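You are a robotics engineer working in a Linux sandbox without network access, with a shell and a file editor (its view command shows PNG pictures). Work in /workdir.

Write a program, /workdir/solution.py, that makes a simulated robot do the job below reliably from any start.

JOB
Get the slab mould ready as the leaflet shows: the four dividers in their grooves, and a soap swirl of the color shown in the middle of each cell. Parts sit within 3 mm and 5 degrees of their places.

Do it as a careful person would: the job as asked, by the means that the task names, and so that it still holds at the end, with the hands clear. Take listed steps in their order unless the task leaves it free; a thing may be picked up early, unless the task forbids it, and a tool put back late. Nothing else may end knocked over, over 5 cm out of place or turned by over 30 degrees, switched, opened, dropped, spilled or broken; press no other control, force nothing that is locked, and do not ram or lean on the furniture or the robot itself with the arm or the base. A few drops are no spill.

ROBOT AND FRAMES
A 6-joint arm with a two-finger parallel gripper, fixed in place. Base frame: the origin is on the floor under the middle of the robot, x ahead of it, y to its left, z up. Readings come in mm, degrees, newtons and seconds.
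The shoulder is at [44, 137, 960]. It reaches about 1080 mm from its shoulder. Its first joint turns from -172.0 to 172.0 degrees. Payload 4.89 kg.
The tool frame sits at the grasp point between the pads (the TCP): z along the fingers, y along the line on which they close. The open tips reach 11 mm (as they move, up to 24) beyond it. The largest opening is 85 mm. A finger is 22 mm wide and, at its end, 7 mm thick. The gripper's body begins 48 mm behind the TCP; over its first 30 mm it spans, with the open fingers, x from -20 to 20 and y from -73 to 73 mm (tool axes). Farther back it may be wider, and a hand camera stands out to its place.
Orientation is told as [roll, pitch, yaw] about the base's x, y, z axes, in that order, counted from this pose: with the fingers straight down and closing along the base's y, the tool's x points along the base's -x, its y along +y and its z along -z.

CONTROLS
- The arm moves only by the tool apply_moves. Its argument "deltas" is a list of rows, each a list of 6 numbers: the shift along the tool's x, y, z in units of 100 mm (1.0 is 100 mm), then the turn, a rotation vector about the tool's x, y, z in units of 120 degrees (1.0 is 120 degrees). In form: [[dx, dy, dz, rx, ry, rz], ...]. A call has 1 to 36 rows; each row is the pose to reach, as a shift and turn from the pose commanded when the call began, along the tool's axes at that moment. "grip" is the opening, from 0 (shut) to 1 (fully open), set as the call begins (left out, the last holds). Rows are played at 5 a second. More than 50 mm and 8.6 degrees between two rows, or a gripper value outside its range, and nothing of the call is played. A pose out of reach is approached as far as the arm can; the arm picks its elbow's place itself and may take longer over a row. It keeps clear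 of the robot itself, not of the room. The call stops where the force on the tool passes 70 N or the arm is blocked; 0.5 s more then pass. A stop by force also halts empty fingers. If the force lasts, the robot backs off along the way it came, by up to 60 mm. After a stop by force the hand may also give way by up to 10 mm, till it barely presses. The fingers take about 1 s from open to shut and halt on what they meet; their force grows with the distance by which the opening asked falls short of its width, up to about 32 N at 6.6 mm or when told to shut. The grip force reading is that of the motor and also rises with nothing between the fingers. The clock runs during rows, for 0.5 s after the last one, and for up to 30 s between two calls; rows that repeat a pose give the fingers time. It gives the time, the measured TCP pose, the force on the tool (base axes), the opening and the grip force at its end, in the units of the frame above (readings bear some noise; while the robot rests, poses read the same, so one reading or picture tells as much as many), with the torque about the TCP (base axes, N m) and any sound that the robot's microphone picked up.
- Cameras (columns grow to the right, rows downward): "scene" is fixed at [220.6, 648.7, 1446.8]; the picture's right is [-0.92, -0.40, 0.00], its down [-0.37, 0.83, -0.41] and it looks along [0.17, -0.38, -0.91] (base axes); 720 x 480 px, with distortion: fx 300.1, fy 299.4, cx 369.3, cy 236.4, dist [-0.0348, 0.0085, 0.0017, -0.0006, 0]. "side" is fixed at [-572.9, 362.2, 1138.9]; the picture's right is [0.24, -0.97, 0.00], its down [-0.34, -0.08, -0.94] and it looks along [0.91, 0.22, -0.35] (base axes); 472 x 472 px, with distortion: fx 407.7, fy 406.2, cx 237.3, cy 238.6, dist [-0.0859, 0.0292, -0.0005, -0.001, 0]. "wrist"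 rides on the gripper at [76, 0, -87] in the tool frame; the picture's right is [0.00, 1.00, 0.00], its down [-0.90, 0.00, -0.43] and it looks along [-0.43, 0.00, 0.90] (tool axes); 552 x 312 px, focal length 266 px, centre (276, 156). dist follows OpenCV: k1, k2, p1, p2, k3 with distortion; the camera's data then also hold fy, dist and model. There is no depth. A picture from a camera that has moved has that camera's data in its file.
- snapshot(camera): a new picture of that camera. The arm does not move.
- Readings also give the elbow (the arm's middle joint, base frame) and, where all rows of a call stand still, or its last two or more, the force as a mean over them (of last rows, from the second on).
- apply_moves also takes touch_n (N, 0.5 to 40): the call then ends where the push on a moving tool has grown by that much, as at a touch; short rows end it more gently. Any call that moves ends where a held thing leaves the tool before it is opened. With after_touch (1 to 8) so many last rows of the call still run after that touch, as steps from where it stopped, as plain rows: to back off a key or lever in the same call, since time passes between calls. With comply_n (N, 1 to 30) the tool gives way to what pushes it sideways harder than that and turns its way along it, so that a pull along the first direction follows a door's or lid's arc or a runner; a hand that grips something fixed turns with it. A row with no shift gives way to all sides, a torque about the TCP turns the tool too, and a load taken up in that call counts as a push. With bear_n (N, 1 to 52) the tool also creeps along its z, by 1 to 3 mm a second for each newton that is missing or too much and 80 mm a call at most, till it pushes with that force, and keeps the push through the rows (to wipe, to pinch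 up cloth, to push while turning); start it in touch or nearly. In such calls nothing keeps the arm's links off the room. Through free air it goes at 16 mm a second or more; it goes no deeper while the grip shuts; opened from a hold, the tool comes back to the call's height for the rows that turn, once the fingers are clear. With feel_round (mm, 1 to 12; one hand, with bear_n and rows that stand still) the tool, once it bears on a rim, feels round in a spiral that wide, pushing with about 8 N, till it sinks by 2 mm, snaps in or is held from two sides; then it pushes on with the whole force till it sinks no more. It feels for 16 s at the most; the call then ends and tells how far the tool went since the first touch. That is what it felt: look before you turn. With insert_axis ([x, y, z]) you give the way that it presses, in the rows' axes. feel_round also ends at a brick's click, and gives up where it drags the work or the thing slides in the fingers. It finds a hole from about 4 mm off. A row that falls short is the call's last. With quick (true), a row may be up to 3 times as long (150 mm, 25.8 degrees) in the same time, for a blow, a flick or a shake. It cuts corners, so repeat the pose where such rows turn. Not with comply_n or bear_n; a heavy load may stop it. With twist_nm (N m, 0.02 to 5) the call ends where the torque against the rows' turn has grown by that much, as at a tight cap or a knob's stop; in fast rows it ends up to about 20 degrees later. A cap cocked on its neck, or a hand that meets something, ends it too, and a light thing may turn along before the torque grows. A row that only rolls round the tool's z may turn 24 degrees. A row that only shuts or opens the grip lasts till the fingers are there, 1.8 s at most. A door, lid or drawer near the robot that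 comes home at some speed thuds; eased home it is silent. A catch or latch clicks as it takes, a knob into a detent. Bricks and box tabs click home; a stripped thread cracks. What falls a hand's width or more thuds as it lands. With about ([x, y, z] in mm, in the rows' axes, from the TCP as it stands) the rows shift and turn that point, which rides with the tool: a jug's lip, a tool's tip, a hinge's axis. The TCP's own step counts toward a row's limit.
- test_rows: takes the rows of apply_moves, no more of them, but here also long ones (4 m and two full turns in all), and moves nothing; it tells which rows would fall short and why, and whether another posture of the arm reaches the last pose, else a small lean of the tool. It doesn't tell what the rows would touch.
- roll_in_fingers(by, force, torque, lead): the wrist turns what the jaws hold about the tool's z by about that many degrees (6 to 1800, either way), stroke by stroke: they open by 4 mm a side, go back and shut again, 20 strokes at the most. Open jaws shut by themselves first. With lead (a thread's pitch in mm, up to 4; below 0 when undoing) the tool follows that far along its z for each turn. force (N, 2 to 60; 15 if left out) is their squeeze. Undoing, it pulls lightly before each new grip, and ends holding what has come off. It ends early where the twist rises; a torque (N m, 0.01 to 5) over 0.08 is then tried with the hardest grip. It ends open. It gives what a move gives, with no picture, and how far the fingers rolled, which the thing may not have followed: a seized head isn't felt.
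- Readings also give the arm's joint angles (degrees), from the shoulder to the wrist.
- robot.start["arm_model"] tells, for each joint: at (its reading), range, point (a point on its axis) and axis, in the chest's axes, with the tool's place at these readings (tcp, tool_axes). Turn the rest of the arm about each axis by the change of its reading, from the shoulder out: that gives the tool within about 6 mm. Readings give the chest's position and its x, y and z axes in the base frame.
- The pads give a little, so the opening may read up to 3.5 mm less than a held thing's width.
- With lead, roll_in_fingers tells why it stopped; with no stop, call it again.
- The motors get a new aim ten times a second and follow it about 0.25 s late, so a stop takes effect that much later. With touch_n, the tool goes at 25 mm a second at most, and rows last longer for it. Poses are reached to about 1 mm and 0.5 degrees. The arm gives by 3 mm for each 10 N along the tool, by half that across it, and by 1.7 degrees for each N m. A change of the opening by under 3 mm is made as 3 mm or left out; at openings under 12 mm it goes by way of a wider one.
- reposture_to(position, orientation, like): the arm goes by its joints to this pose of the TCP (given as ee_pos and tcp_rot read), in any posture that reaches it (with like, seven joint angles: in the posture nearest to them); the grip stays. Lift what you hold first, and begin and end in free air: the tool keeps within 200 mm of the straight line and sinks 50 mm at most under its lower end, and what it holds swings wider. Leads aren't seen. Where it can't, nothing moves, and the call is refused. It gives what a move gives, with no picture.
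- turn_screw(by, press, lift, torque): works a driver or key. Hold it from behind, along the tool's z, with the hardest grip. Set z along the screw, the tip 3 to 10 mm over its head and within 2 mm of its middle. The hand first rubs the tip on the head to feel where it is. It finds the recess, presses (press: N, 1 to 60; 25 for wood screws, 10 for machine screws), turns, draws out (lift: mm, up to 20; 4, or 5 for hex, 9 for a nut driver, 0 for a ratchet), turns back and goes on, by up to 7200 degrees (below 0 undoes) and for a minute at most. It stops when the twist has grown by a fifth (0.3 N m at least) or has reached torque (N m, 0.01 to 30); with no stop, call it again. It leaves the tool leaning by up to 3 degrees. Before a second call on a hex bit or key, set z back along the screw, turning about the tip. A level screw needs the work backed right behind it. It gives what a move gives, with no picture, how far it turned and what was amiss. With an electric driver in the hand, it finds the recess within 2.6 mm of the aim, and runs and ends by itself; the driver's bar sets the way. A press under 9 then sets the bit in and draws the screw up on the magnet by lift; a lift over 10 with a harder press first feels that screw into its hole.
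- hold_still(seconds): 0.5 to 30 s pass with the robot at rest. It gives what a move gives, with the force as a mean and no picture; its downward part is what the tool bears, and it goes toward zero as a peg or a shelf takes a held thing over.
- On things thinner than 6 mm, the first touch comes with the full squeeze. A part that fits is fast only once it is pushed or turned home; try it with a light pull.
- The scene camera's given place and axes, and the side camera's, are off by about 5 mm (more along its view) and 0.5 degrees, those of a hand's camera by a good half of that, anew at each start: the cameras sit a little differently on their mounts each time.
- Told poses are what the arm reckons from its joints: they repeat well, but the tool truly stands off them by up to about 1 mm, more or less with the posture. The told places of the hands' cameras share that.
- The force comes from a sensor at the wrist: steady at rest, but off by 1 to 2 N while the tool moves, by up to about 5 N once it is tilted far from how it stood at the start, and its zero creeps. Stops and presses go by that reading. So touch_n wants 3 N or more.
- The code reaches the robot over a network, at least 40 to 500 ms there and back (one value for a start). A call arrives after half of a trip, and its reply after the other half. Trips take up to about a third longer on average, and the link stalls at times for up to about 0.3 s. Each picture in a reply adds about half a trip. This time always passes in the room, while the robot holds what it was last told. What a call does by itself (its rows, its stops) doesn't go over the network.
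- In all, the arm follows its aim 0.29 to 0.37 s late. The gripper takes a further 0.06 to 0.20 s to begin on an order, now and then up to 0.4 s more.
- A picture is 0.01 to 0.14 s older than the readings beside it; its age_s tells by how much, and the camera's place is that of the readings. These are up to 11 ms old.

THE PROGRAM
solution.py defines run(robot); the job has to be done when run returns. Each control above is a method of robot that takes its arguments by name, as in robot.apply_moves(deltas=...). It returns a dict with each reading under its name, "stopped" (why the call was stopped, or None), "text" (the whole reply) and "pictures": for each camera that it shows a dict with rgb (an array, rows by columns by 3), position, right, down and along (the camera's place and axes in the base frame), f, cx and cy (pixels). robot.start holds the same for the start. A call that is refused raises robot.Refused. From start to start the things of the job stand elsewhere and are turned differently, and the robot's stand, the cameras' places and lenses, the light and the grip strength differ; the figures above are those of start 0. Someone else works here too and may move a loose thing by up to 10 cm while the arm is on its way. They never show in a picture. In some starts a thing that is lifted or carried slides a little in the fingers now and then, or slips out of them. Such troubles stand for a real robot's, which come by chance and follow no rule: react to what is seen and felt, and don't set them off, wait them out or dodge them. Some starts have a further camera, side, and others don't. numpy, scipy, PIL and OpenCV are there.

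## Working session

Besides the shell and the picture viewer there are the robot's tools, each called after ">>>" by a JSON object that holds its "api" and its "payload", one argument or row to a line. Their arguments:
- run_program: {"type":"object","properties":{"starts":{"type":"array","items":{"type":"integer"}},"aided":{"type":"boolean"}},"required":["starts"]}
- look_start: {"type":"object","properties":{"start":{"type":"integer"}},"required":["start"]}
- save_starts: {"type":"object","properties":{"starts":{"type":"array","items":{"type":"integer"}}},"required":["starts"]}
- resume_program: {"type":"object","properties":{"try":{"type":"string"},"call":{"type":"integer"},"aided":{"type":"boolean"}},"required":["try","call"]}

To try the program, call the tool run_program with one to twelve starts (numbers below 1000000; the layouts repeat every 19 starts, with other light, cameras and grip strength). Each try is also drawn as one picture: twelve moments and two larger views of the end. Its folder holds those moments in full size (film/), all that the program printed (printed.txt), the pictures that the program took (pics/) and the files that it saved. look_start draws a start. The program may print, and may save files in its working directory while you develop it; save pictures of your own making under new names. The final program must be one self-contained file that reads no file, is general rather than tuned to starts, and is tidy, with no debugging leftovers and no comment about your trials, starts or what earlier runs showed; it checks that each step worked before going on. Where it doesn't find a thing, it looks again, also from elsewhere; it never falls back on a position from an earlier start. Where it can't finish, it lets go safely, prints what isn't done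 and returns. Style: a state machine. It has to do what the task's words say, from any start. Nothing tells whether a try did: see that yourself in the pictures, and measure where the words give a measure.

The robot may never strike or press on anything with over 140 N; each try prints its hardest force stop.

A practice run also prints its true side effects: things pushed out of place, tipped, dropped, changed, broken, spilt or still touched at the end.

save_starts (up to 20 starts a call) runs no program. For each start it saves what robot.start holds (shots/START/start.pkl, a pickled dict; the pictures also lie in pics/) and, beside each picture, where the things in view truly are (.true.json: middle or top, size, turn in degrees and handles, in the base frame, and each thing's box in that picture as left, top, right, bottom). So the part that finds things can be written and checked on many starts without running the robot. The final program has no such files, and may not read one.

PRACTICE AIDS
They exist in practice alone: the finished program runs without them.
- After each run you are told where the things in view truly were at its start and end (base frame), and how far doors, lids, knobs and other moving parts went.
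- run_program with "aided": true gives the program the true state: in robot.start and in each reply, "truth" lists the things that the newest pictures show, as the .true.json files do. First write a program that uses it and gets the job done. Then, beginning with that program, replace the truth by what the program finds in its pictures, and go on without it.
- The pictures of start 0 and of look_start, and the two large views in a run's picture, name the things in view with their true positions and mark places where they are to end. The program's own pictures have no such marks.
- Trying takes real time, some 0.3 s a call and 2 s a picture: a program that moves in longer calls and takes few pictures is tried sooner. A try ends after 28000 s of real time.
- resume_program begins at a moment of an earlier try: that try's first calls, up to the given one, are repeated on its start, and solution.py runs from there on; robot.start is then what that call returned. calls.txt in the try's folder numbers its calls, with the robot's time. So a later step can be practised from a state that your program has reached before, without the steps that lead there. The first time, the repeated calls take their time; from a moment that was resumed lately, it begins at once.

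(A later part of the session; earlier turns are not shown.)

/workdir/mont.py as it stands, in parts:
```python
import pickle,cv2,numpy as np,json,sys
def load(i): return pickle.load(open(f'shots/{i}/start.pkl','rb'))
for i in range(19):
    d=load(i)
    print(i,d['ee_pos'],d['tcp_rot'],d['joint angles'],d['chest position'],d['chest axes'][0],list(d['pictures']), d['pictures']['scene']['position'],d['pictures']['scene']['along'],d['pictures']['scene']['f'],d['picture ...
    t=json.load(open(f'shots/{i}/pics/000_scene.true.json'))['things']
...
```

View /workdir/v/scenes0.png

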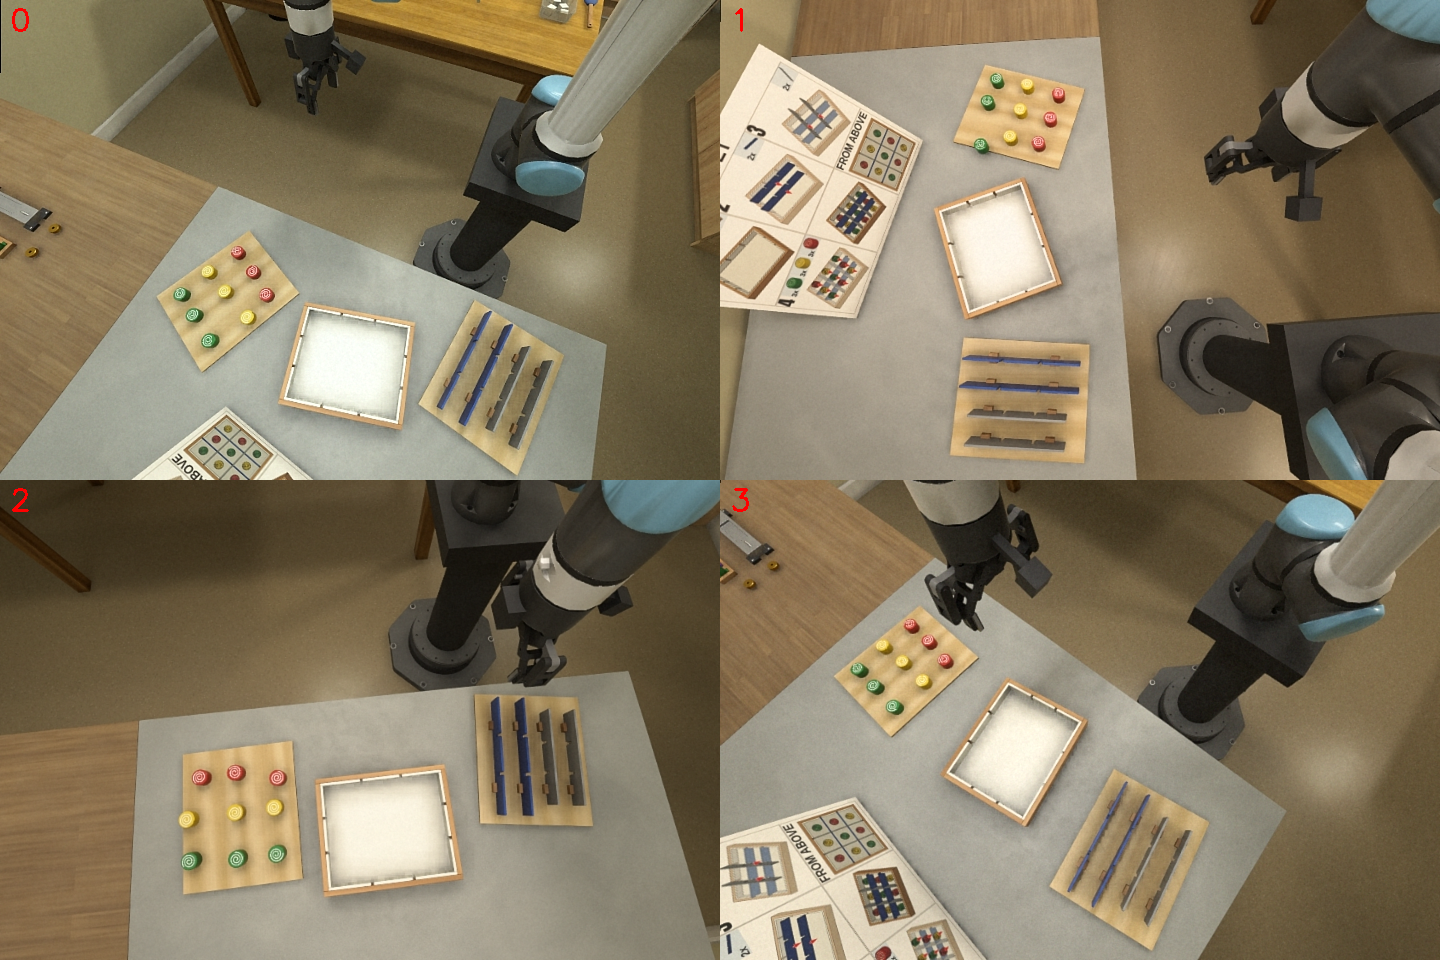

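View /workdir/v/scenes1.png

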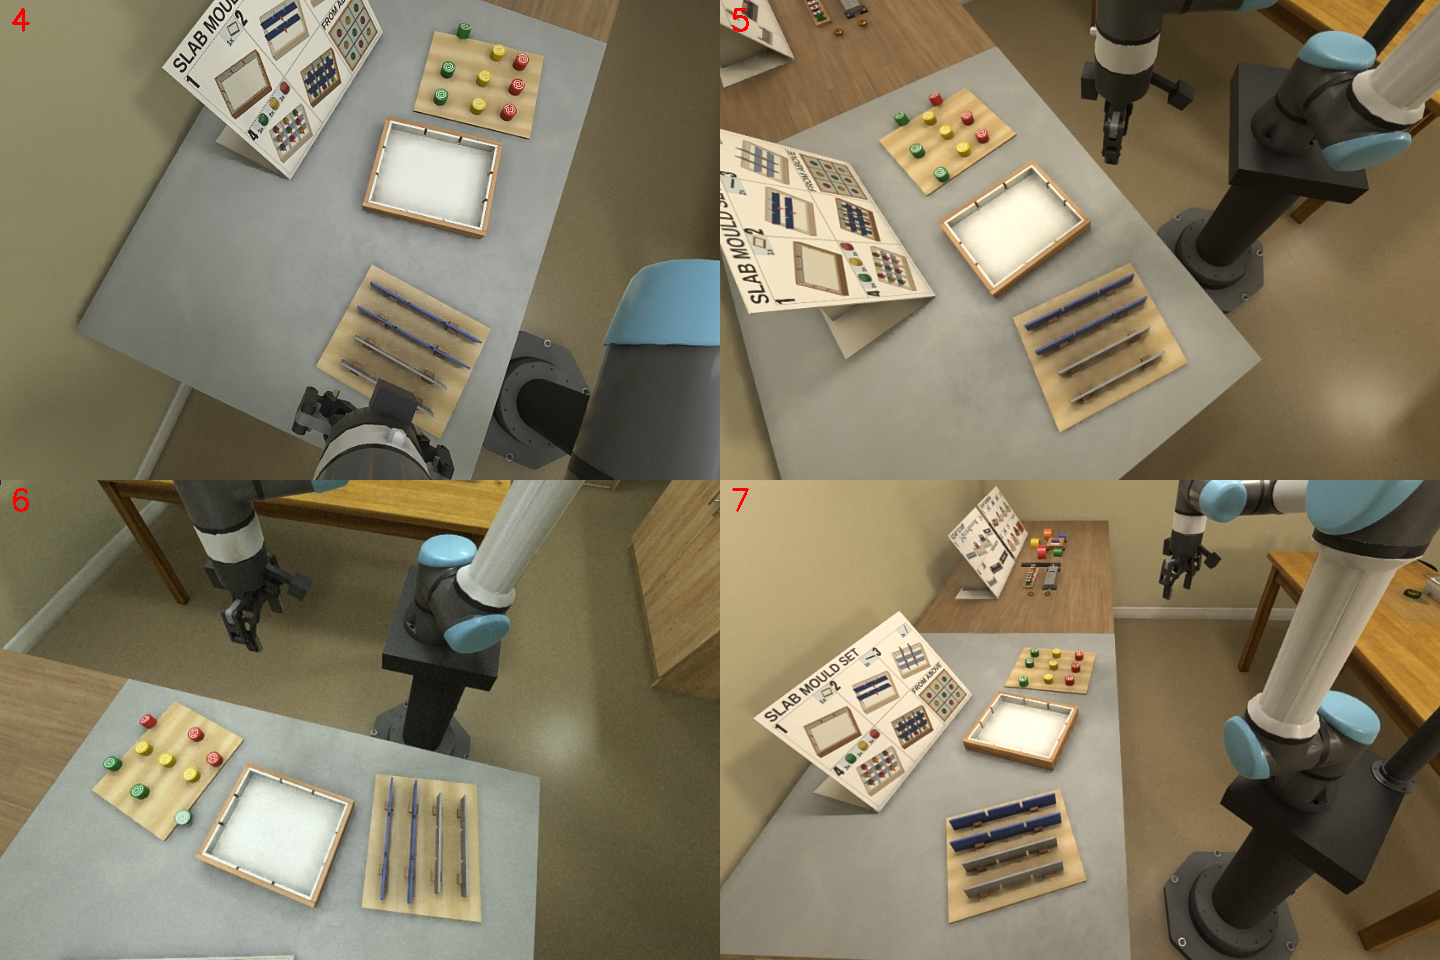

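View /workdir/v/scenes2.png

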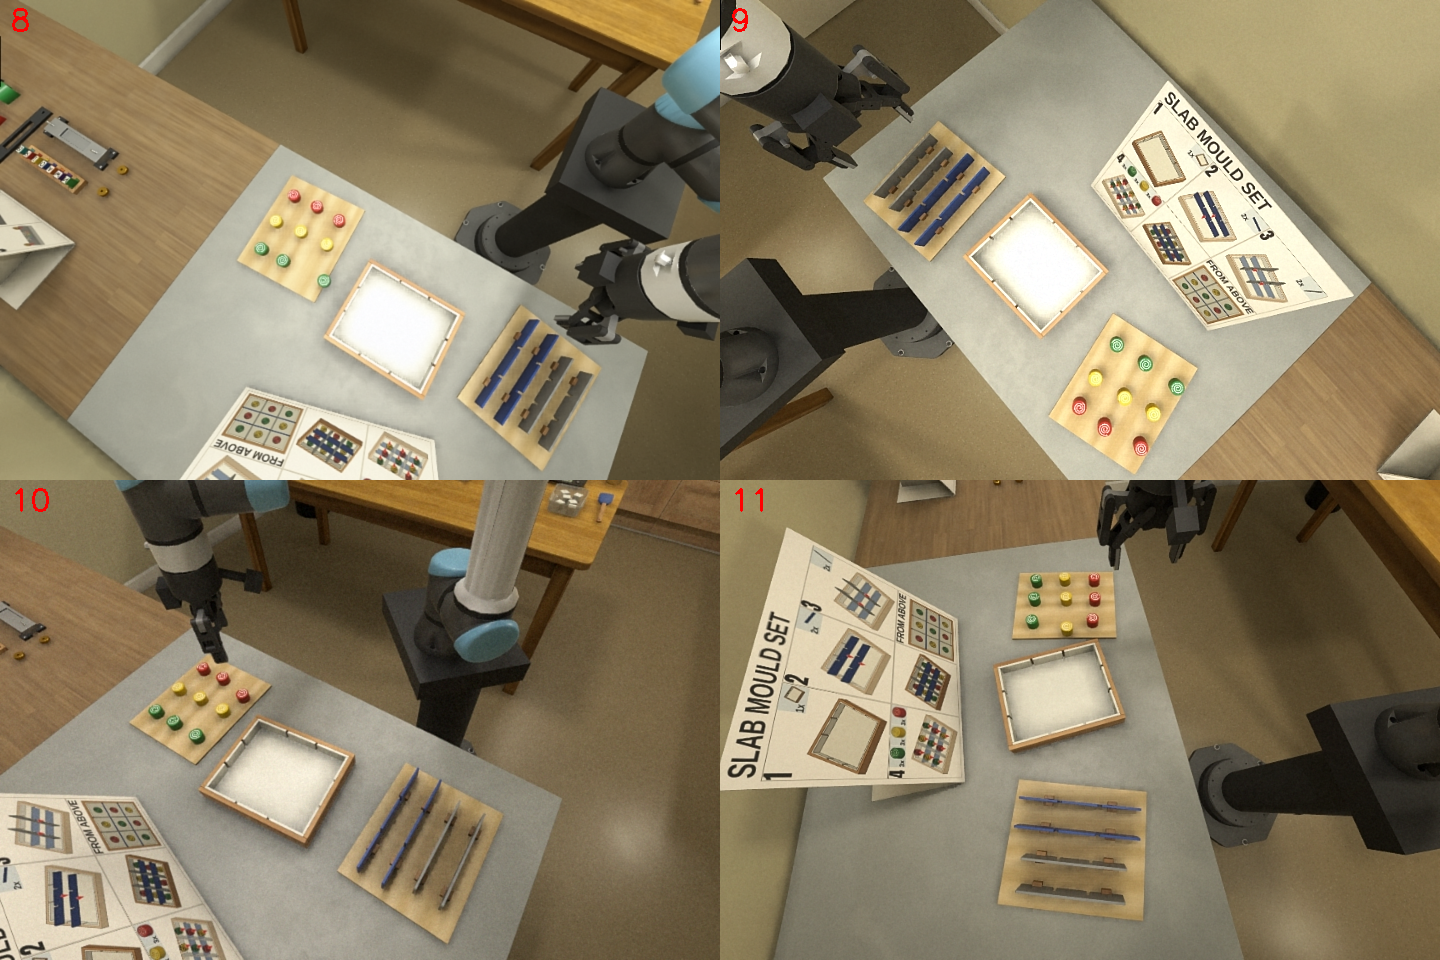

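View /workdir/v/scenes3.png

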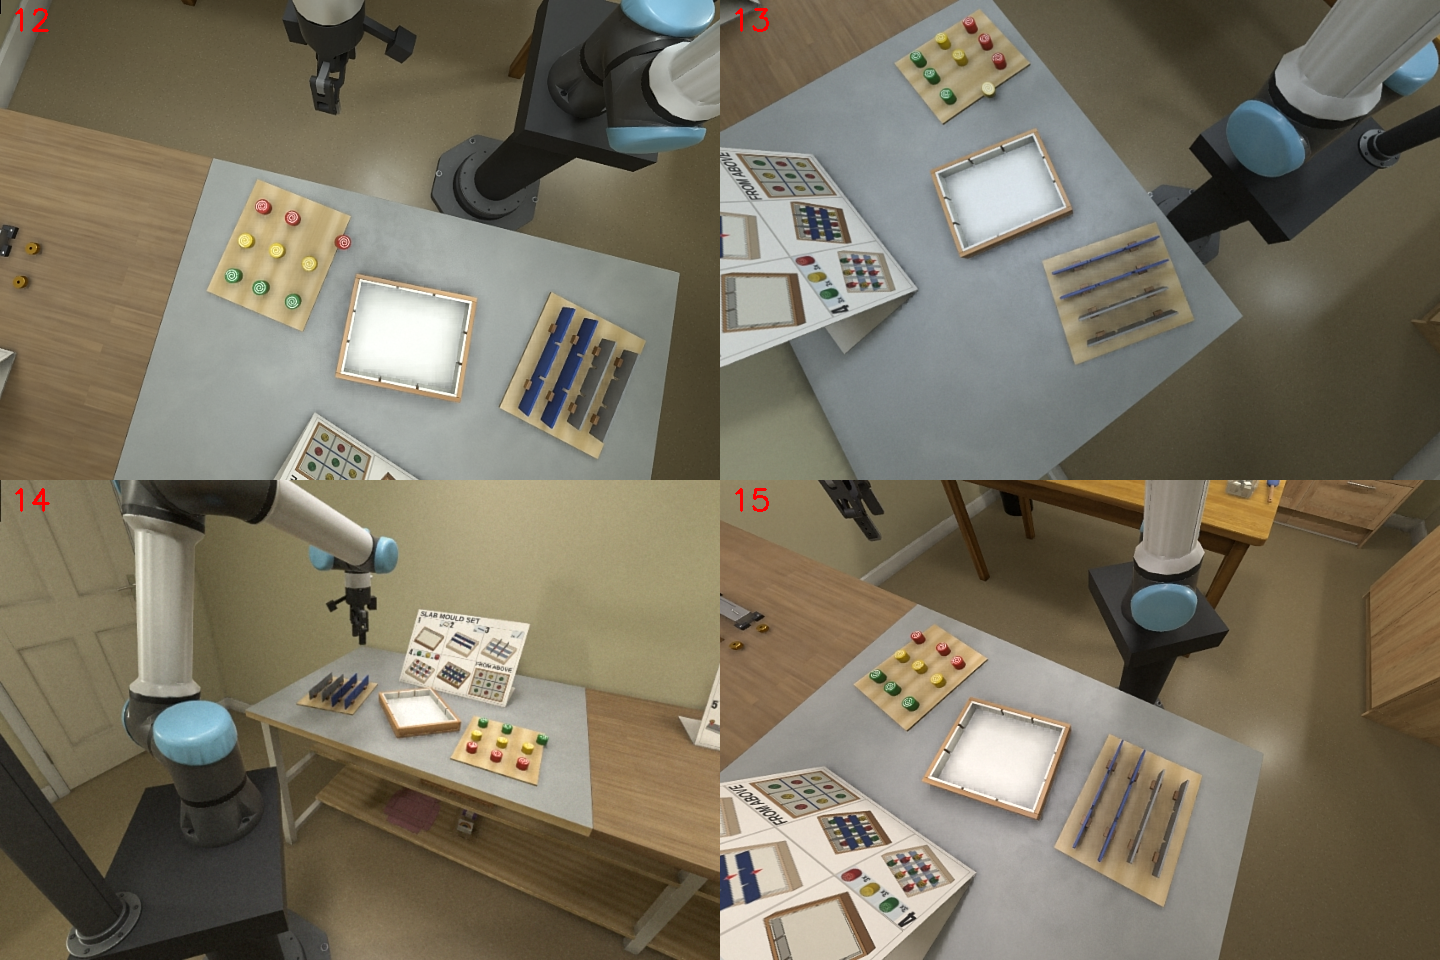

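View /workdir/v/scenes4.png

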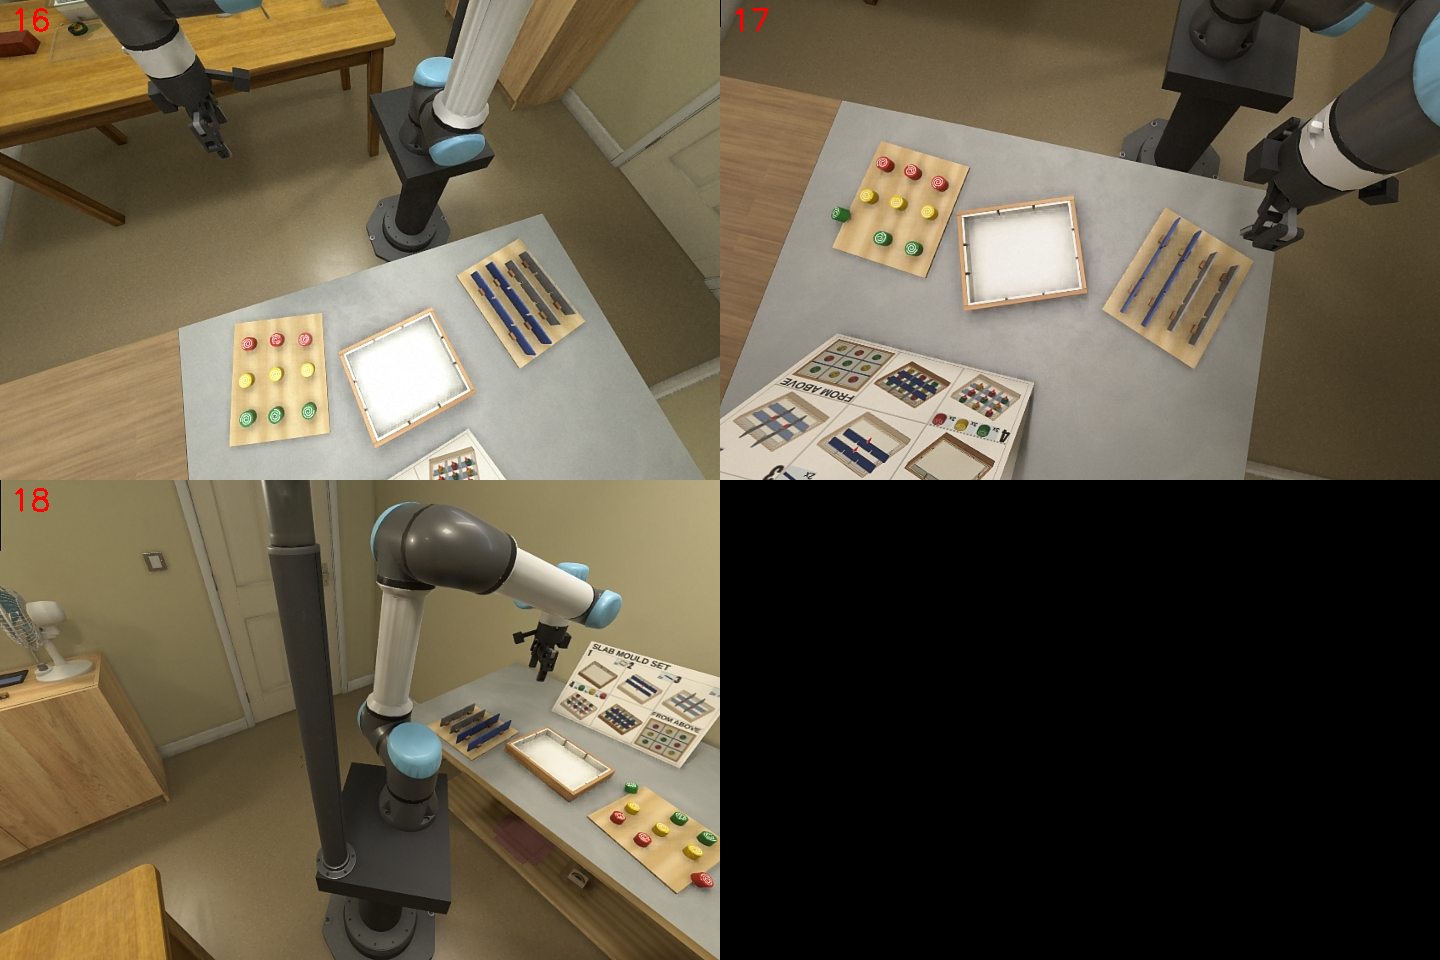

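```bash
cd /workdir; cat > mont2.py <<'E'
import pickle,cv2,numpy as np,json,sys
def load(i): return pickle.load(open(f'shots/{i}/start.pkl','rb'))
for g in range(2):
    ims=[]
    for i in range(g*12,g*12+12):
        if i<19:
            im=load(i)['pictures']['side']['rgb'][...,::-1].copy()
            print(i,im.shape,load(i)['pictures']['side']['position'])
            im=cv2.resize(im,(400,400))
            cv2.putText(im,str(i),(10,30),0,1,(0,0,255),2)
        else: im=np.zeros((400,400,3),np.uint8)
        ims.append(im)
    cv2.imwrite(f'v/sides{g}.png',np.vstack([np.hstack(ims[k*4:k*4+4]) for k in range(3)]))
import glob
for i in range(19):
    seen={}
    for f in glob.glob(f'shots/{i}/pics/*.true.json'):
        for x in json.load(open(f))['things']:
            if 'leaflet' in x['name'] or 'board' in x['name'] or not any(w in x['name'] for w in('swirl','divider','slab mould')): seen[x['name']]=(x['centre'],x['size'],x['yaw'])
    print(i,seen)
im=load(11)['pictures']['scene']['rgb'][...,::-1]
cv2.imwrite('v/leaf.png',cv2.resize(cv2.rotate(im[30:330,0:270],cv2.ROTATE_90_CLOCKWISE),None,fx=4,fy=4,interpolation=cv2.INTER_CUBIC))
E
python3 mont2.py
```

```text
0 (472, 472, 3) [-572.9  362.2 1138.9]
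1 (472, 472, 3) [-476.2  702.  1228.7]
2 (472, 472, 3) [1182.3  338.3 1085.8]
3 (472, 472, 3) [-578.8  412.8 1063. ]
4 (472, 472, 3) [1117.8  210.4 1164.4]
5 (472, 472, 3) [-228.9  497.6 1124.7]
6 (472, 472, 3) [1511.6  463.3 1187.7]
7 (472, 472, 3) [ 842.1 -902.6 1192.3]
8 (472, 472, 3) [1097.9  293.6 1293.1]
9 (472, 472, 3) [1417.6  -71.9 1144.1]
10 (472, 472, 3) [ 382.9 -575.7 1212.1]
11 (472, 472, 3) [1049.4  430.9 1274.6]
12 (472, 472, 3) [ 954.4  -14.7 1110.2]
13 (472, 472, 3) [1434.2  -96.3 1209.2]
14 (472, 472, 3) [ 616.9 -565.7 1057. ]
15 (472, 472, 3) [ 643.9 -627.3 1192. ]
16 (472, 472, 3) [1152.7  239.2 1295.2]
17 (472, 472, 3) [1184.7  311.5 1287.9]
18 (472, 472, 3) [1122.3 -808.2 1146.8]
0 {}
1 {}
2 {'divider board': ([61.0, 593.0, 749.0], [220.0, 260.0, 18.0], -8.0)}
3 {}
4 {'divider board': ([23.0, 574.0, 749.0], [220.0, 260.0, 18.0], -6.0)}
5 {'divider board': ([402.0, 537.0, 749.0], [220.0, 260.0, 18.0], -53.0)}
6 {'swirl board': ([561.0, 515.0, 743.0], [220.0, 260.0, 6.0], -14.0)}
7 {}
8 {'divider board': ([18.0, 584.0, 749.0], [220.0, 260.0, 18.0], -9.0)}
9 {'divider board': ([8.0, 517.0, 749.0], [220.0, 260.0, 18.0], 8.0)}
10 {'swirl board': ([673.0, 24.0, 743.0], [220.0, 260.0, 6.0], -44.0)}
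11 {'swirl board': ([558.0, 632.0, 743.0], [220.0, 260.0, 6.0], -9.0)}
12 {'swirl board': ([596.0, 498.0, 743.0], [220.0, 260.0, 6.0], -8.0)}
13 {'swirl board': ([666.0, 447.0, 743.0], [220.0, 260.0, 6.0], 4.0)}
14 {'divider board': ([399.0, 579.0, 749.0], [220.0, 260.0, 18.0], -36.0), 'slab mould leaflet': ([868.0, 534.0, 873.0], [420.0, 193.0, 265.0], -48.0)}
15 {'swirl board': ([682.0, -18.0, 743.0], [220.0, 260.0, 6.0], -53.0)}
16 {}
17 {'divider board': ([44.0, 581.0, 749.0], [220.0, 260.0, 18.0], -20.0)}
18 {'divider board': ([271.0, 427.0, 749.0], [220.0, 260.0, 18.0], -46.0)}
```

View /workdir/v/leaf.png

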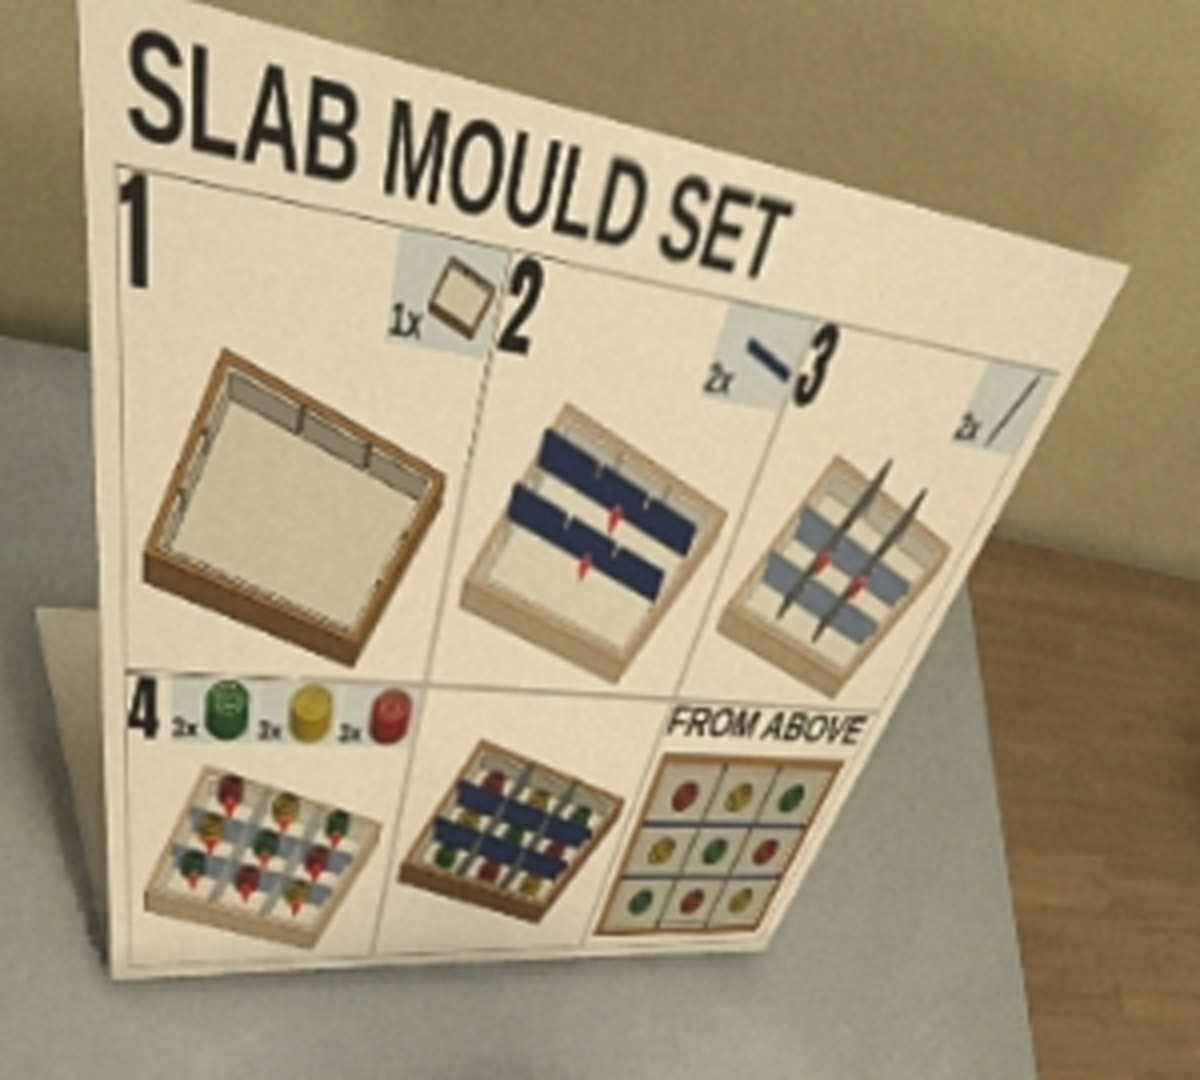

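View /workdir/v/sides0.png

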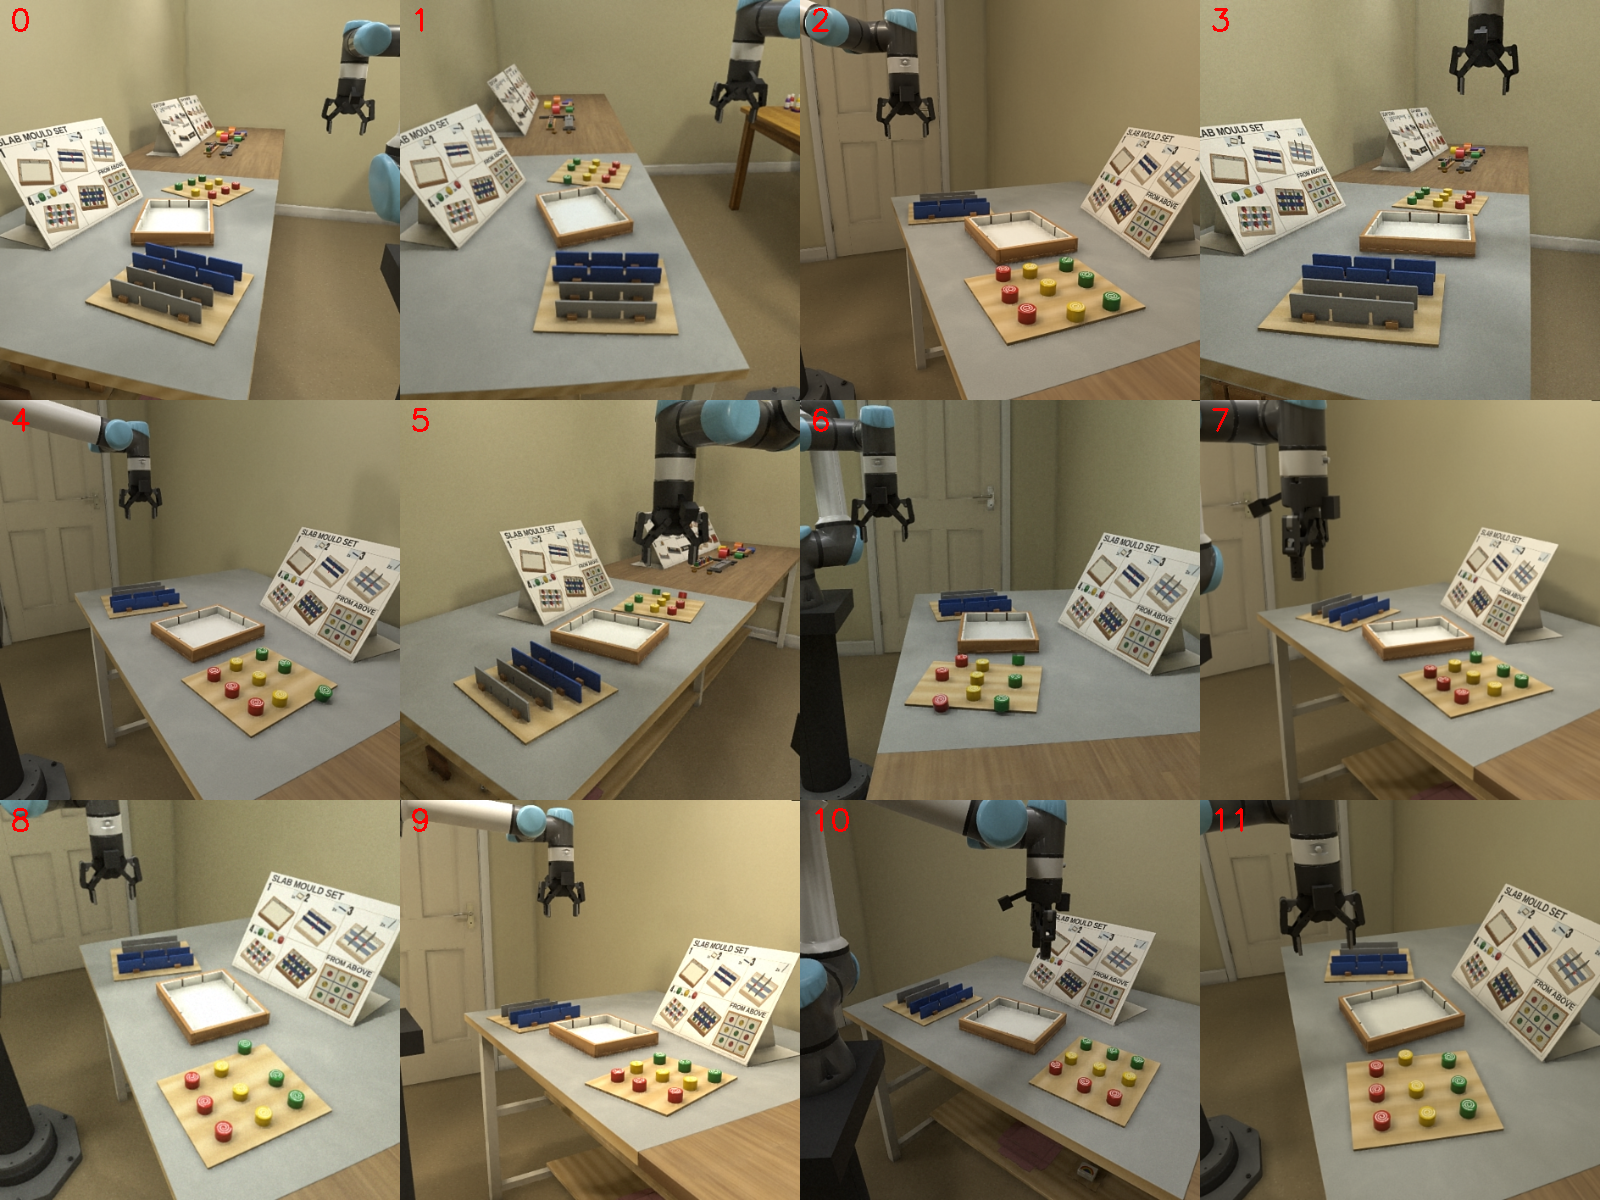

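>>> {"api": "look_start", "payload": {
  "start": 3
}}

```text
time: 0.0
ee_pos: [324.4, 505.6, 1082.6]
tcp_rot: [0.0, -0.1, 0.0]
ft_force: [0.0, 0.0, 0.0]
torque: [0.0, 0.0, 0.0]
grip_width: 85.1
grasp_force: 0.0
joint angles: [48.9, 9.0, 0.0, 89.1, 98.1, 90.1, 48.8]
elbow: [98.2, 55.1, 1379.9]
chest position: [-0.2, -0.1, 959.9]
chest axes: [[1.0, -0.0002, 0.0], [0.0002, 1.0, 0.0], [0.0, 0.0, 1.0]]
pictures: runs/002_start3/pics/000_scene.png, runs/002_start3/pics/000_wrist.png, runs/002_start3/pics/000_side.png
```

View /workdir/runs/002_start3/pics/000_scene.png

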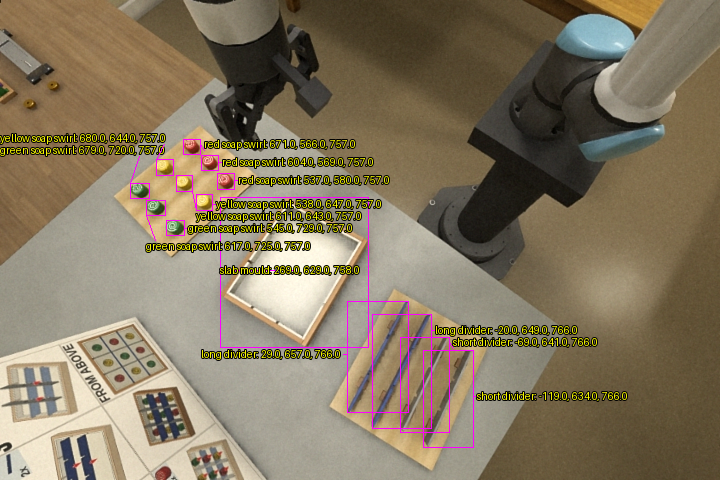

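View /workdir/runs/002_start3/pics/000_wrist.png

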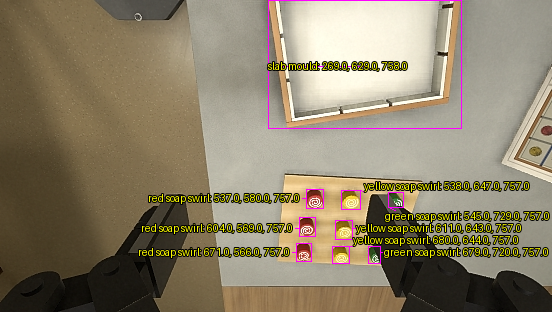

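```bash
cd /workdir; cat > base.py <<'E'
import numpy as np, cv2, pickle
from scipy.spatial.transform import Rotation as Rot
R0=np.diag([-1.,1,-1])
def rot_of(rpy): return Rot.from_euler('xyz',rpy,degrees=True).as_matrix()@R0
def down(yaw,tilt=0): return Rot.from_euler('z',yaw,degrees=True).as_matrix()@Rot.from_euler('y',tilt,degrees=True).as_matrix()@R0
class Arm:
    def __init__(s,robot):
        s.r=robot; s.last=robot.start
        s.p=np.array(s.last['ee_pos']); s.R=rot_of(s.last['tcp_rot']); s.n=0
    def go(s,p,R=None,step=40,turn=7.5,**kw):
        p=np.array(p,float); R=s.R if R is None else R
        rv=Rot.from_matrix(s.R.T@R).as_rotvec(degrees=True); d=s.R.T@(p-s.p)
        n=int(max(1,np.ceil(np.linalg.norm(d)/step),np.ceil(np.linalg.norm(rv)/turn)))
        rows=[list(np.r_[d*k/n/100,rv*k/n/120]) for k in range(1,n+1)]
        s.last=s.r.apply_moves(deltas=rows+[rows[-1]],**kw)
        s.p,s.R=p,R
        print('go',p.round(1),s.last['ee_pos'],s.last['tcp_rot'],s.last['stopped'],s.last['time'],list(s.last.get('pictures',{})),s.last['joint angles'])
        return s.last
    def snap(s,name,cam='wrist'):
        r=s.r.snapshot(camera=cam)
        pickle.dump(r,open(f'{s.n:02d}_{name}.pkl','wb')); s.n+=1
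        return r
E
cat base.py - > solution.py <<'E'
def run(robot):
    a=Arm(robot)
    T=robot.start['truth']
    print(type(T),T if not isinstance(T,list) else T[:2])
    T=T['things'] if isinstance(T,dict) and 'things' in T else T
    m=[t for t in T if t['name']=='slab mould'][0]
    c=np.array(m['centre']); y=m['yaw']
    a.go([c[0],c[1],1000],down(y+90))
    print(a.last['text'])
    r=a.snap('mould'); print(r['text'], r.keys())
    for k in (0,90):
        u=np.array([np.cos(np.radians(y+k)),np.sin(np.radians(y+k)),0])
        a.go(np.r_[c[:2],900],down(y+k)); a.snap('mould')
        a.go(np.r_[c[:2],810]+60*u,down(y+k)); a.snap('mould')
        a.go(np.r_[c[:2],810]-60*u,down(y+k)); a.snap('mould')
    u=np.array([np.cos(np.radians(y+90)),np.sin(np.radians(y+90)),0])
    a.go(np.r_[c[:2],850]-160*u,down(y+90)); a.snap('mould')
    a.go(np.r_[c[:2],900],down(y+90))
    a.go(np.r_[c[:2],900],down(y+180)); a.snap('mould')
    a.go(np.r_[c[:2],900],down(y+90))
    a.go([380,720,950],down(65,-25)); a.snap('leaf')
    a.go([480,740,880],down(65,-25)); a.snap('leaf')
    a.go([380,620,950],down(80))
    a.go([-20,550,950],down(80)); a.snap('rack')
    a.go([-20,550,860],down(80)); a.snap('rack')
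    a.go([-4,547,810],down(80)); a.snap('rack')
    a.go([-4,547,880],down(170)); a.snap('rack')
    a.go([-4,547,950],down(80))
    a.go([590,620,950],down(40)); a.snap('sw')
    a.go([593,623,830],down(40)); a.snap('sw')
E
```

```text
(no output)
```

>>> {"api": "run_program", "payload": {
  "starts": [0],
  "aided": true
}}

```text
start 0: the program ran to its end; ended at 54 s after 38 calls; force stops 0; side effects: none; picture: runs/003_start0/film.png
truly, at the start (base frame, mm): slab mould middle [265.0, 642.0, 758.0], turned 13.0 degrees; long divider middle [-4.0, 547.0, 766.0], turned 80.0 degrees; short divider middle [-102.0, 565.0, 766.0], turned 80.0 degrees; long divider middle [46.0, 538.0, 766.0], turned 80.0 degrees; short divider middle [-53.0, 556.0, 766.0], turned 80.0 degrees; red soap swirl middle [501.0, 591.0, 757.0], turned -115.0 degrees; yellow soap swirl middle [512.0, 652.0, 757.0], turned -41.0 degrees; green soap swirl middle [562.0, 728.0, 757.0], turned -21.0 degrees; yellow soap swirl middle [593.0, 623.0, 757.0], turned 26.0 degrees; green soap swirl middle [627.0, 697.0, 757.0], turned 73.0 degrees; red soap swirl middle [560.0, 556.0, 757.0], turned 120.0 degrees; green soap swirl middle [684.0, 671.0, 757.0], turned 167.0 degrees; red soap swirl middle [621.0, 529.0, 757.0], turned -146.0 degrees; yellow soap swirl middle [657.0, 600.0, 757.0], turned -99.0 degrees
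truly, at the end (base frame, mm): slab mould middle [265.0, 642.0, 758.0], turned 13.0 degrees; long divider middle [-4.0, 547.0, 766.0], turned 80.0 degrees; short divider middle [-102.0, 565.0, 766.0], turned 80.0 degrees; long divider middle [46.0, 538.0, 766.0], turned 80.0 degrees; short divider middle [-53.0, 556.0, 766.0], turned 80.0 degrees; red soap swirl middle [501.0, 591.0, 757.0], turned -115.0 degrees; yellow soap swirl middle [512.0, 652.0, 757.0], turned -41.0 degrees; green soap swirl middle [562.0, 728.0, 757.0], turned -21.0 degrees; yellow soap swirl middle [593.0, 623.0, 757.0], turned 26.0 degrees; green soap swirl middle [627.0, 697.0, 757.0], turned 73.0 degrees; red soap swirl middle [560.0, 556.0, 757.0], turned 120.0 degrees; green soap swirl middle [684.0, 671.0, 757.0], turned 167.0 degrees; red soap swirl middle [621.0, 529.0, 757.0], turned -146.0 degrees; yellow soap swirl middle [657.0, 600.0, 757.0], turned -99.0 degrees; swirl board middle [592.0, 627.0, 743.0], turned -25.0 degrees
-0.0, 959.9]
chest axes: [[1.0, 0.0001, 0.0], [-0.0001, 1.0, 0.0], [0.0, 0.0, 1.0]]
taken dict_keys(['stopped', 'text', 'taken', 'truth', 'pictures'])
go [265. 642. 900.] [265.2, 642.2, 899.7] [-0.2, 0.0, 13.1] None 7.4 [] [60.9, 30.5, 0.0, 87.6, 117.9, 90.2, 47.8]
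go [323.5 655.5 810. ] [323.4, 655.3, 809.7] [-0.3, 0.0, 13.1] None 9.0 [] [57.2, 40.7, 0.0, 85.3, 125.8, 90.2, 44.1]
go [206.5 628.5 810. ] [206.6, 628.3, 809.7] [-0.2, -0.1, 13.1] None 10.9 [] [65.0, 34.1, 0.0, 97.4, 131.4, 90.2, 51.8]
go [265. 642. 900.] [265.1, 641.7, 899.5] [0.0, 0.0, 103.0] None 14.5 [] [60.8, 30.3, 0.0, 87.8, 118.2, 90.0, -42.2]
go [251.5 700.5 810. ] [252.0, 700.7, 809.4] [0.0, 0.0, 103.0] None 16.2 [] [64.1, 42.9, 0.0, 81.2, 124.1, 90.0, -38.9]
go [278.5 583.5 810. ] [278.5, 583.5, 809.8] [-0.1, -0.1, 103.0] None 18.0 [] [57.1, 31.8, 0.0, 101.7, 133.5, 90.0, -45.9]
go [301.  486.1 850. ] [301.0, 486.0, 850.3] [-0.1, -0.1, 103.0] None 19.7 [] [49.3, 19.3, 0.0, 114.1, 133.4, 90.0, -53.7]
go [265. 642. 900.] [264.8, 641.9, 899.7] [0.0, 0.0, 103.0] None 21.7 [] [60.8, 30.4, 0.0, 87.8, 118.1, 90.1, -42.2]
go [265. 642. 900.] [265.0, 641.8, 899.7] [0.0, 0.0, -167.0] None 25.1 [] [60.8, 30.4, 0.0, 87.7, 118.1, 90.0, -132.2]
go [265. 642. 900.] [265.0, 641.7, 899.7] [0.0, -0.1, 103.1] None 28.5 [] [60.8, 30.3, 0.0, 87.9, 118.3, 90.0, -42.3]
go [380. 720. 950.] [380.3, 720.1, 949.9] [0.1, -24.8, 65.0] None 30.9 [] [54.9, 33.8, 0.0, 84.3, 142.6, 85.7, -9.2]
go [480. 740. 880.] [480.6, 740.1, 879.3] [0.1, -24.8, 65.0] None 32.7 [] [49.4, 46.2, 0.0, 73.7, 143.9, 83.4, -14.2]
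go [380. 620. 950.] [379.7, 620.0, 950.2] [0.1, 0.1, 80.1] None 34.8 [] [51.6, 30.6, 0.0, 79.3, 109.8, 90.0, -28.5]
go [-20. 550. 950.] [-20.1, 549.8, 949.9] [0.1, 0.1, 80.1] None 37.9 [] [84.3, 12.6, 0.0, 105.2, 117.7, 89.9, 4.2]
go [-20. 550. 860.] [-19.7, 550.2, 859.5] [0.1, 0.1, 80.1] None 39.6 [] [84.2, 19.9, 0.0, 111.2, 131.0, 89.9, 4.1]
go [ -4. 547. 810.] [-3.9, 547.0, 809.7] [0.1, 0.1, 80.1] None 41.0 [] [82.5, 24.5, 0.0, 114.3, 138.6, 89.9, 2.4]
go [ -4. 547. 880.] [-4.2, 547.0, 879.9] [0.0, -0.2, 169.8] None 44.7 [] [82.5, 17.3, 0.0, 111.1, 128.5, 89.8, -87.3]
go [ -4. 547. 950.] [-4.0, 547.0, 949.9] [-0.1, 0.0, 80.0] None 48.3 [] [82.6, 11.9, 0.0, 106.0, 118.0, 90.1, 2.6]
go [590. 620. 950.] [590.4, 619.6, 949.5] [-0.1, -0.1, 39.9] None 52.3 [] [40.0, 48.0, 0.0, 49.7, 97.8, 90.1, 0.1]
go [593. 623. 830.] [593.2, 622.6, 829.7] [-0.1, -0.1, 39.9] None 54.1 [] [40.0, 53.6, 0.0, 57.3, 111.1, 90.1, 0.1]
```

```bash
cd /workdir; ls runs/003_start0 runs/003_start0/*/ | head -80; head -c 2500 runs/003_start0/printed.txt; cat runs/003_start0/calls.txt | head -8; cat > mo.py <<'E'
import sys,cv2,numpy as np
def mont(ims,cols,out,scale=1):
    ims=[cv2.resize(i,None,fx=scale,fy=scale,interpolation=cv2.INTER_CUBIC) for i in ims]
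    h=max(i.shape[0] for i in ims); w=max(i.shape[1] for i in ims)
    ims=[cv2.copyMakeBorder(i,0,h-i.shape[0],0,w-i.shape[1],0) for i in ims]
    while len(ims)%cols: ims.append(np.zeros_like(ims[0]))
    cv2.imwrite(out,np.vstack([np.hstack(ims[k:k+cols]) for k in range(0,len(ims),cols)]))
if __name__=='__main__':
    out,cols,scale=sys.argv[1],int(sys.argv[2]),float(sys.argv[3])
    ims=[]
    for f in sys.argv[4:]:
        im=cv2.imread(f); cv2.putText(im,f.split('/')[-1][:-4],(3,12),0,.4,(255,0,255),1); ims.append(im)
    mont(ims,cols,out,scale)
E
python3 mo.py v/a.png 3 1 runs/003_start0/pics/*wrist.png
```

```text
runs/003_start0:
00_mould.pkl
01_mould.pkl
02_mould.pkl
03_mould.pkl
04_mould.pkl
05_mould.pkl
06_mould.pkl
07_mould.pkl
08_mould.pkl
09_leaf.pkl
10_leaf.pkl
11_rack.pkl
12_rack.pkl
13_rack.pkl
14_rack.pkl
15_sw.pkl
16_sw.pkl
calls.txt
film
film.png
pics
printed.txt
solution.py

runs/003_start0/film/:
00_0s.png
01_7s.png
02_15s.png
03_15s.png
04_20s.png
05_25s.png
06_31s.png
07_38s.png
08_45s.png
09_45s.png
10_52s.png
11_54s.png

runs/003_start0/pics/:
000_scene.json
000_scene.png
000_side.json
000_side.png
000_wrist.json
000_wrist.png
002_wrist.json
002_wrist.png
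005_wrist.json
005_wrist.png
007_wrist.json
007_wrist.png
009_wrist.json
009_wrist.png
012_wrist.json
012_wrist.png
014_wrist.json
014_wrist.png
016_wrist.json
016_wrist.png
019_wrist.json
019_wrist.png
023_wrist.json
023_wrist.png
027_wrist.json
027_wrist.png
029_wrist.json
029_wrist.png
033_wrist.json
033_wrist.png
035_wrist.json
035_wrist.png
037_wrist.json
037_wrist.png
040_wrist.json
040_wrist.png
044_wrist.json
044_wrist.png
046_wrist.json
046_wrist.png
<class 'list'> [{'name': 'slab mould', 'centre': [265.0, 642.0, 758.0], 'size': [246.0, 204.0, 37.0], 'yaw': 13.0, 'tilt': 0, 'foot_top_z': [740.0, 777.0]}, {'name': 'long divider', 'centre': [-4.0, 547.0, 766.0], 'size': [226.0, 4.0, 40.0], 'yaw': 80.0, 'tilt': 0, 'foot_top_z': [746.0, 786.0]}]
go [ 265.  642. 1000.] [264.7, 641.7, 999.7] [-0.1, 0.0, 103.0] None 3.7 [] [60.9, 25.3, 0.0, 79.9, 105.3, 90.1, -42.1]
time: 3.7
ee_pos: [264.7, 641.7, 999.7]
tcp_rot: [-0.1, 0.0, 103.0]
ft_force: [-0.2, -0.4, -0.2]
torque: [0.06, -0.02, -0.01]
grip_width: 85.2
grasp_force: 0.1
joint angles: [60.9, 25.3, 0.0, 79.9, 105.3, 90.1, -42.1]
elbow: [142.0, 162.0, 1344.1]
joints allow a turn about the tool's z of: [210.0, -130.0]
chest position: [-0.1, -0.0, 959.9]
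chest axes: [[1.0, 0.0001, 0.0], [-0.0001, 1.0, 0.0], [0.0, 0.0, 1.0]]
taken dict_keys(['stopped', 'text', 'taken', 'truth', 'pictures'])
go [265. 642. 900.] [265.2, 642.2, 899.7] [-0.2, 0.0, 13.1] None 7.4 [] [60.9, 30.5, 0.0, 87.6, 117.9, 90.2, 47.8]
go [323.5 655.5 810. ] [323.4, 655.3, 809.7] [-0.3, 0.0, 13.1] None 9.0 [] [57.2, 40.7, 0.0, 85.3, 125.8, 90.2, 44.1]
go [206.5 628.5 810. ] [206.6, 628.3, 809.7] [-0.2, -0.1, 13.1] None 10.9 [] [65.0, 34.1, 0.0, 97.4, 131.4, 90.2, 51.8]
go [265. 642. 900.] [265.1, 641.7, 899.5] [0.0, 0.0, 103.0] None 14.5 [] [60.8, 30.3, 0.0, 87.8, 118.2, 90.0, -42.2]
go [251.5 700.5 810. ] [252.0, 700.7, 809.4] [0.0, 0.0, 103.0] None 16.2 [] [64.1, 42.9, 0.0, 81.2, 124.1, 90.0, -38.9]
go [278.5 583.5 810. ] [278.5, 583.5, 809.8] [-0.1, -0.1, 103.0] None 18.0 [] [57.1, 31.8, 0.0, 101.7, 133.5, 90.0, -45.9]
go [301.  486.1 850. ] [301.0, 486.0, 850.3] [-0.1, -0.1, 103.0] None 19.7 [] [49.3, 19.3, 0.0, 114.1, 133.4, 90.0, -53.7]
go [265. 642. 900.] [264.8, 641.9, 899.7] [0.0, 0.0, 103.0] None 21.7 [] [60.8, 30.4, 0.0, 87.8, 118.1, 90.1, -42.2]
go [265. 642. 900.] [265.0, 641.8, 899.7] [0.0, 0.0, -167.0] None 25.1 [] [60.8, 30.4, 0.0, 87.7, 118.1, 90.0, -132.2]
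go [265. 642. 900.] [265.0, 641.7, 899.7] [0.0, -0.1, 103.1] None 28.5 [] [60.8, 30.3, 0.0, 87.9, 118.3, 90.0, -42.3]
go [380. 720. 950.] [380.3, 720.1, 949.9] [0.1, -24.8, 65.0] None 30.9 [] [54.9, 33.8, 0.0, 84.3, 142.6, 85.7, -9.2]
go [480. 740. 880.] [480.6, 740.1, 879.3] [0.1, -24.8, 65.0] None 32.7 [] [49.4, 46.2, 0.0, 73.7, 143.9, 83.4, -14.2]
go [380. 620. 950.] [379.7, 620.0, 950.2] [0.1, 0.1, 80.1] None 34.8 [] [51.6, 30.6, 0.0, 79.3, 109.8, 90.0, -28.5]
go [-20. 550. 950.] [-20.1, 549.8, 949.9] [0.1, 0.1, 80.1] No1 3.7 s apply_moves
2 3.8 s snapshot
3 7.4 s apply_moves
4 7.5 s snapshot
5 9.0 s apply_moves
6 9.1 s snapshot
7 10.9 s apply_moves
8 10.9 s snapshot
```

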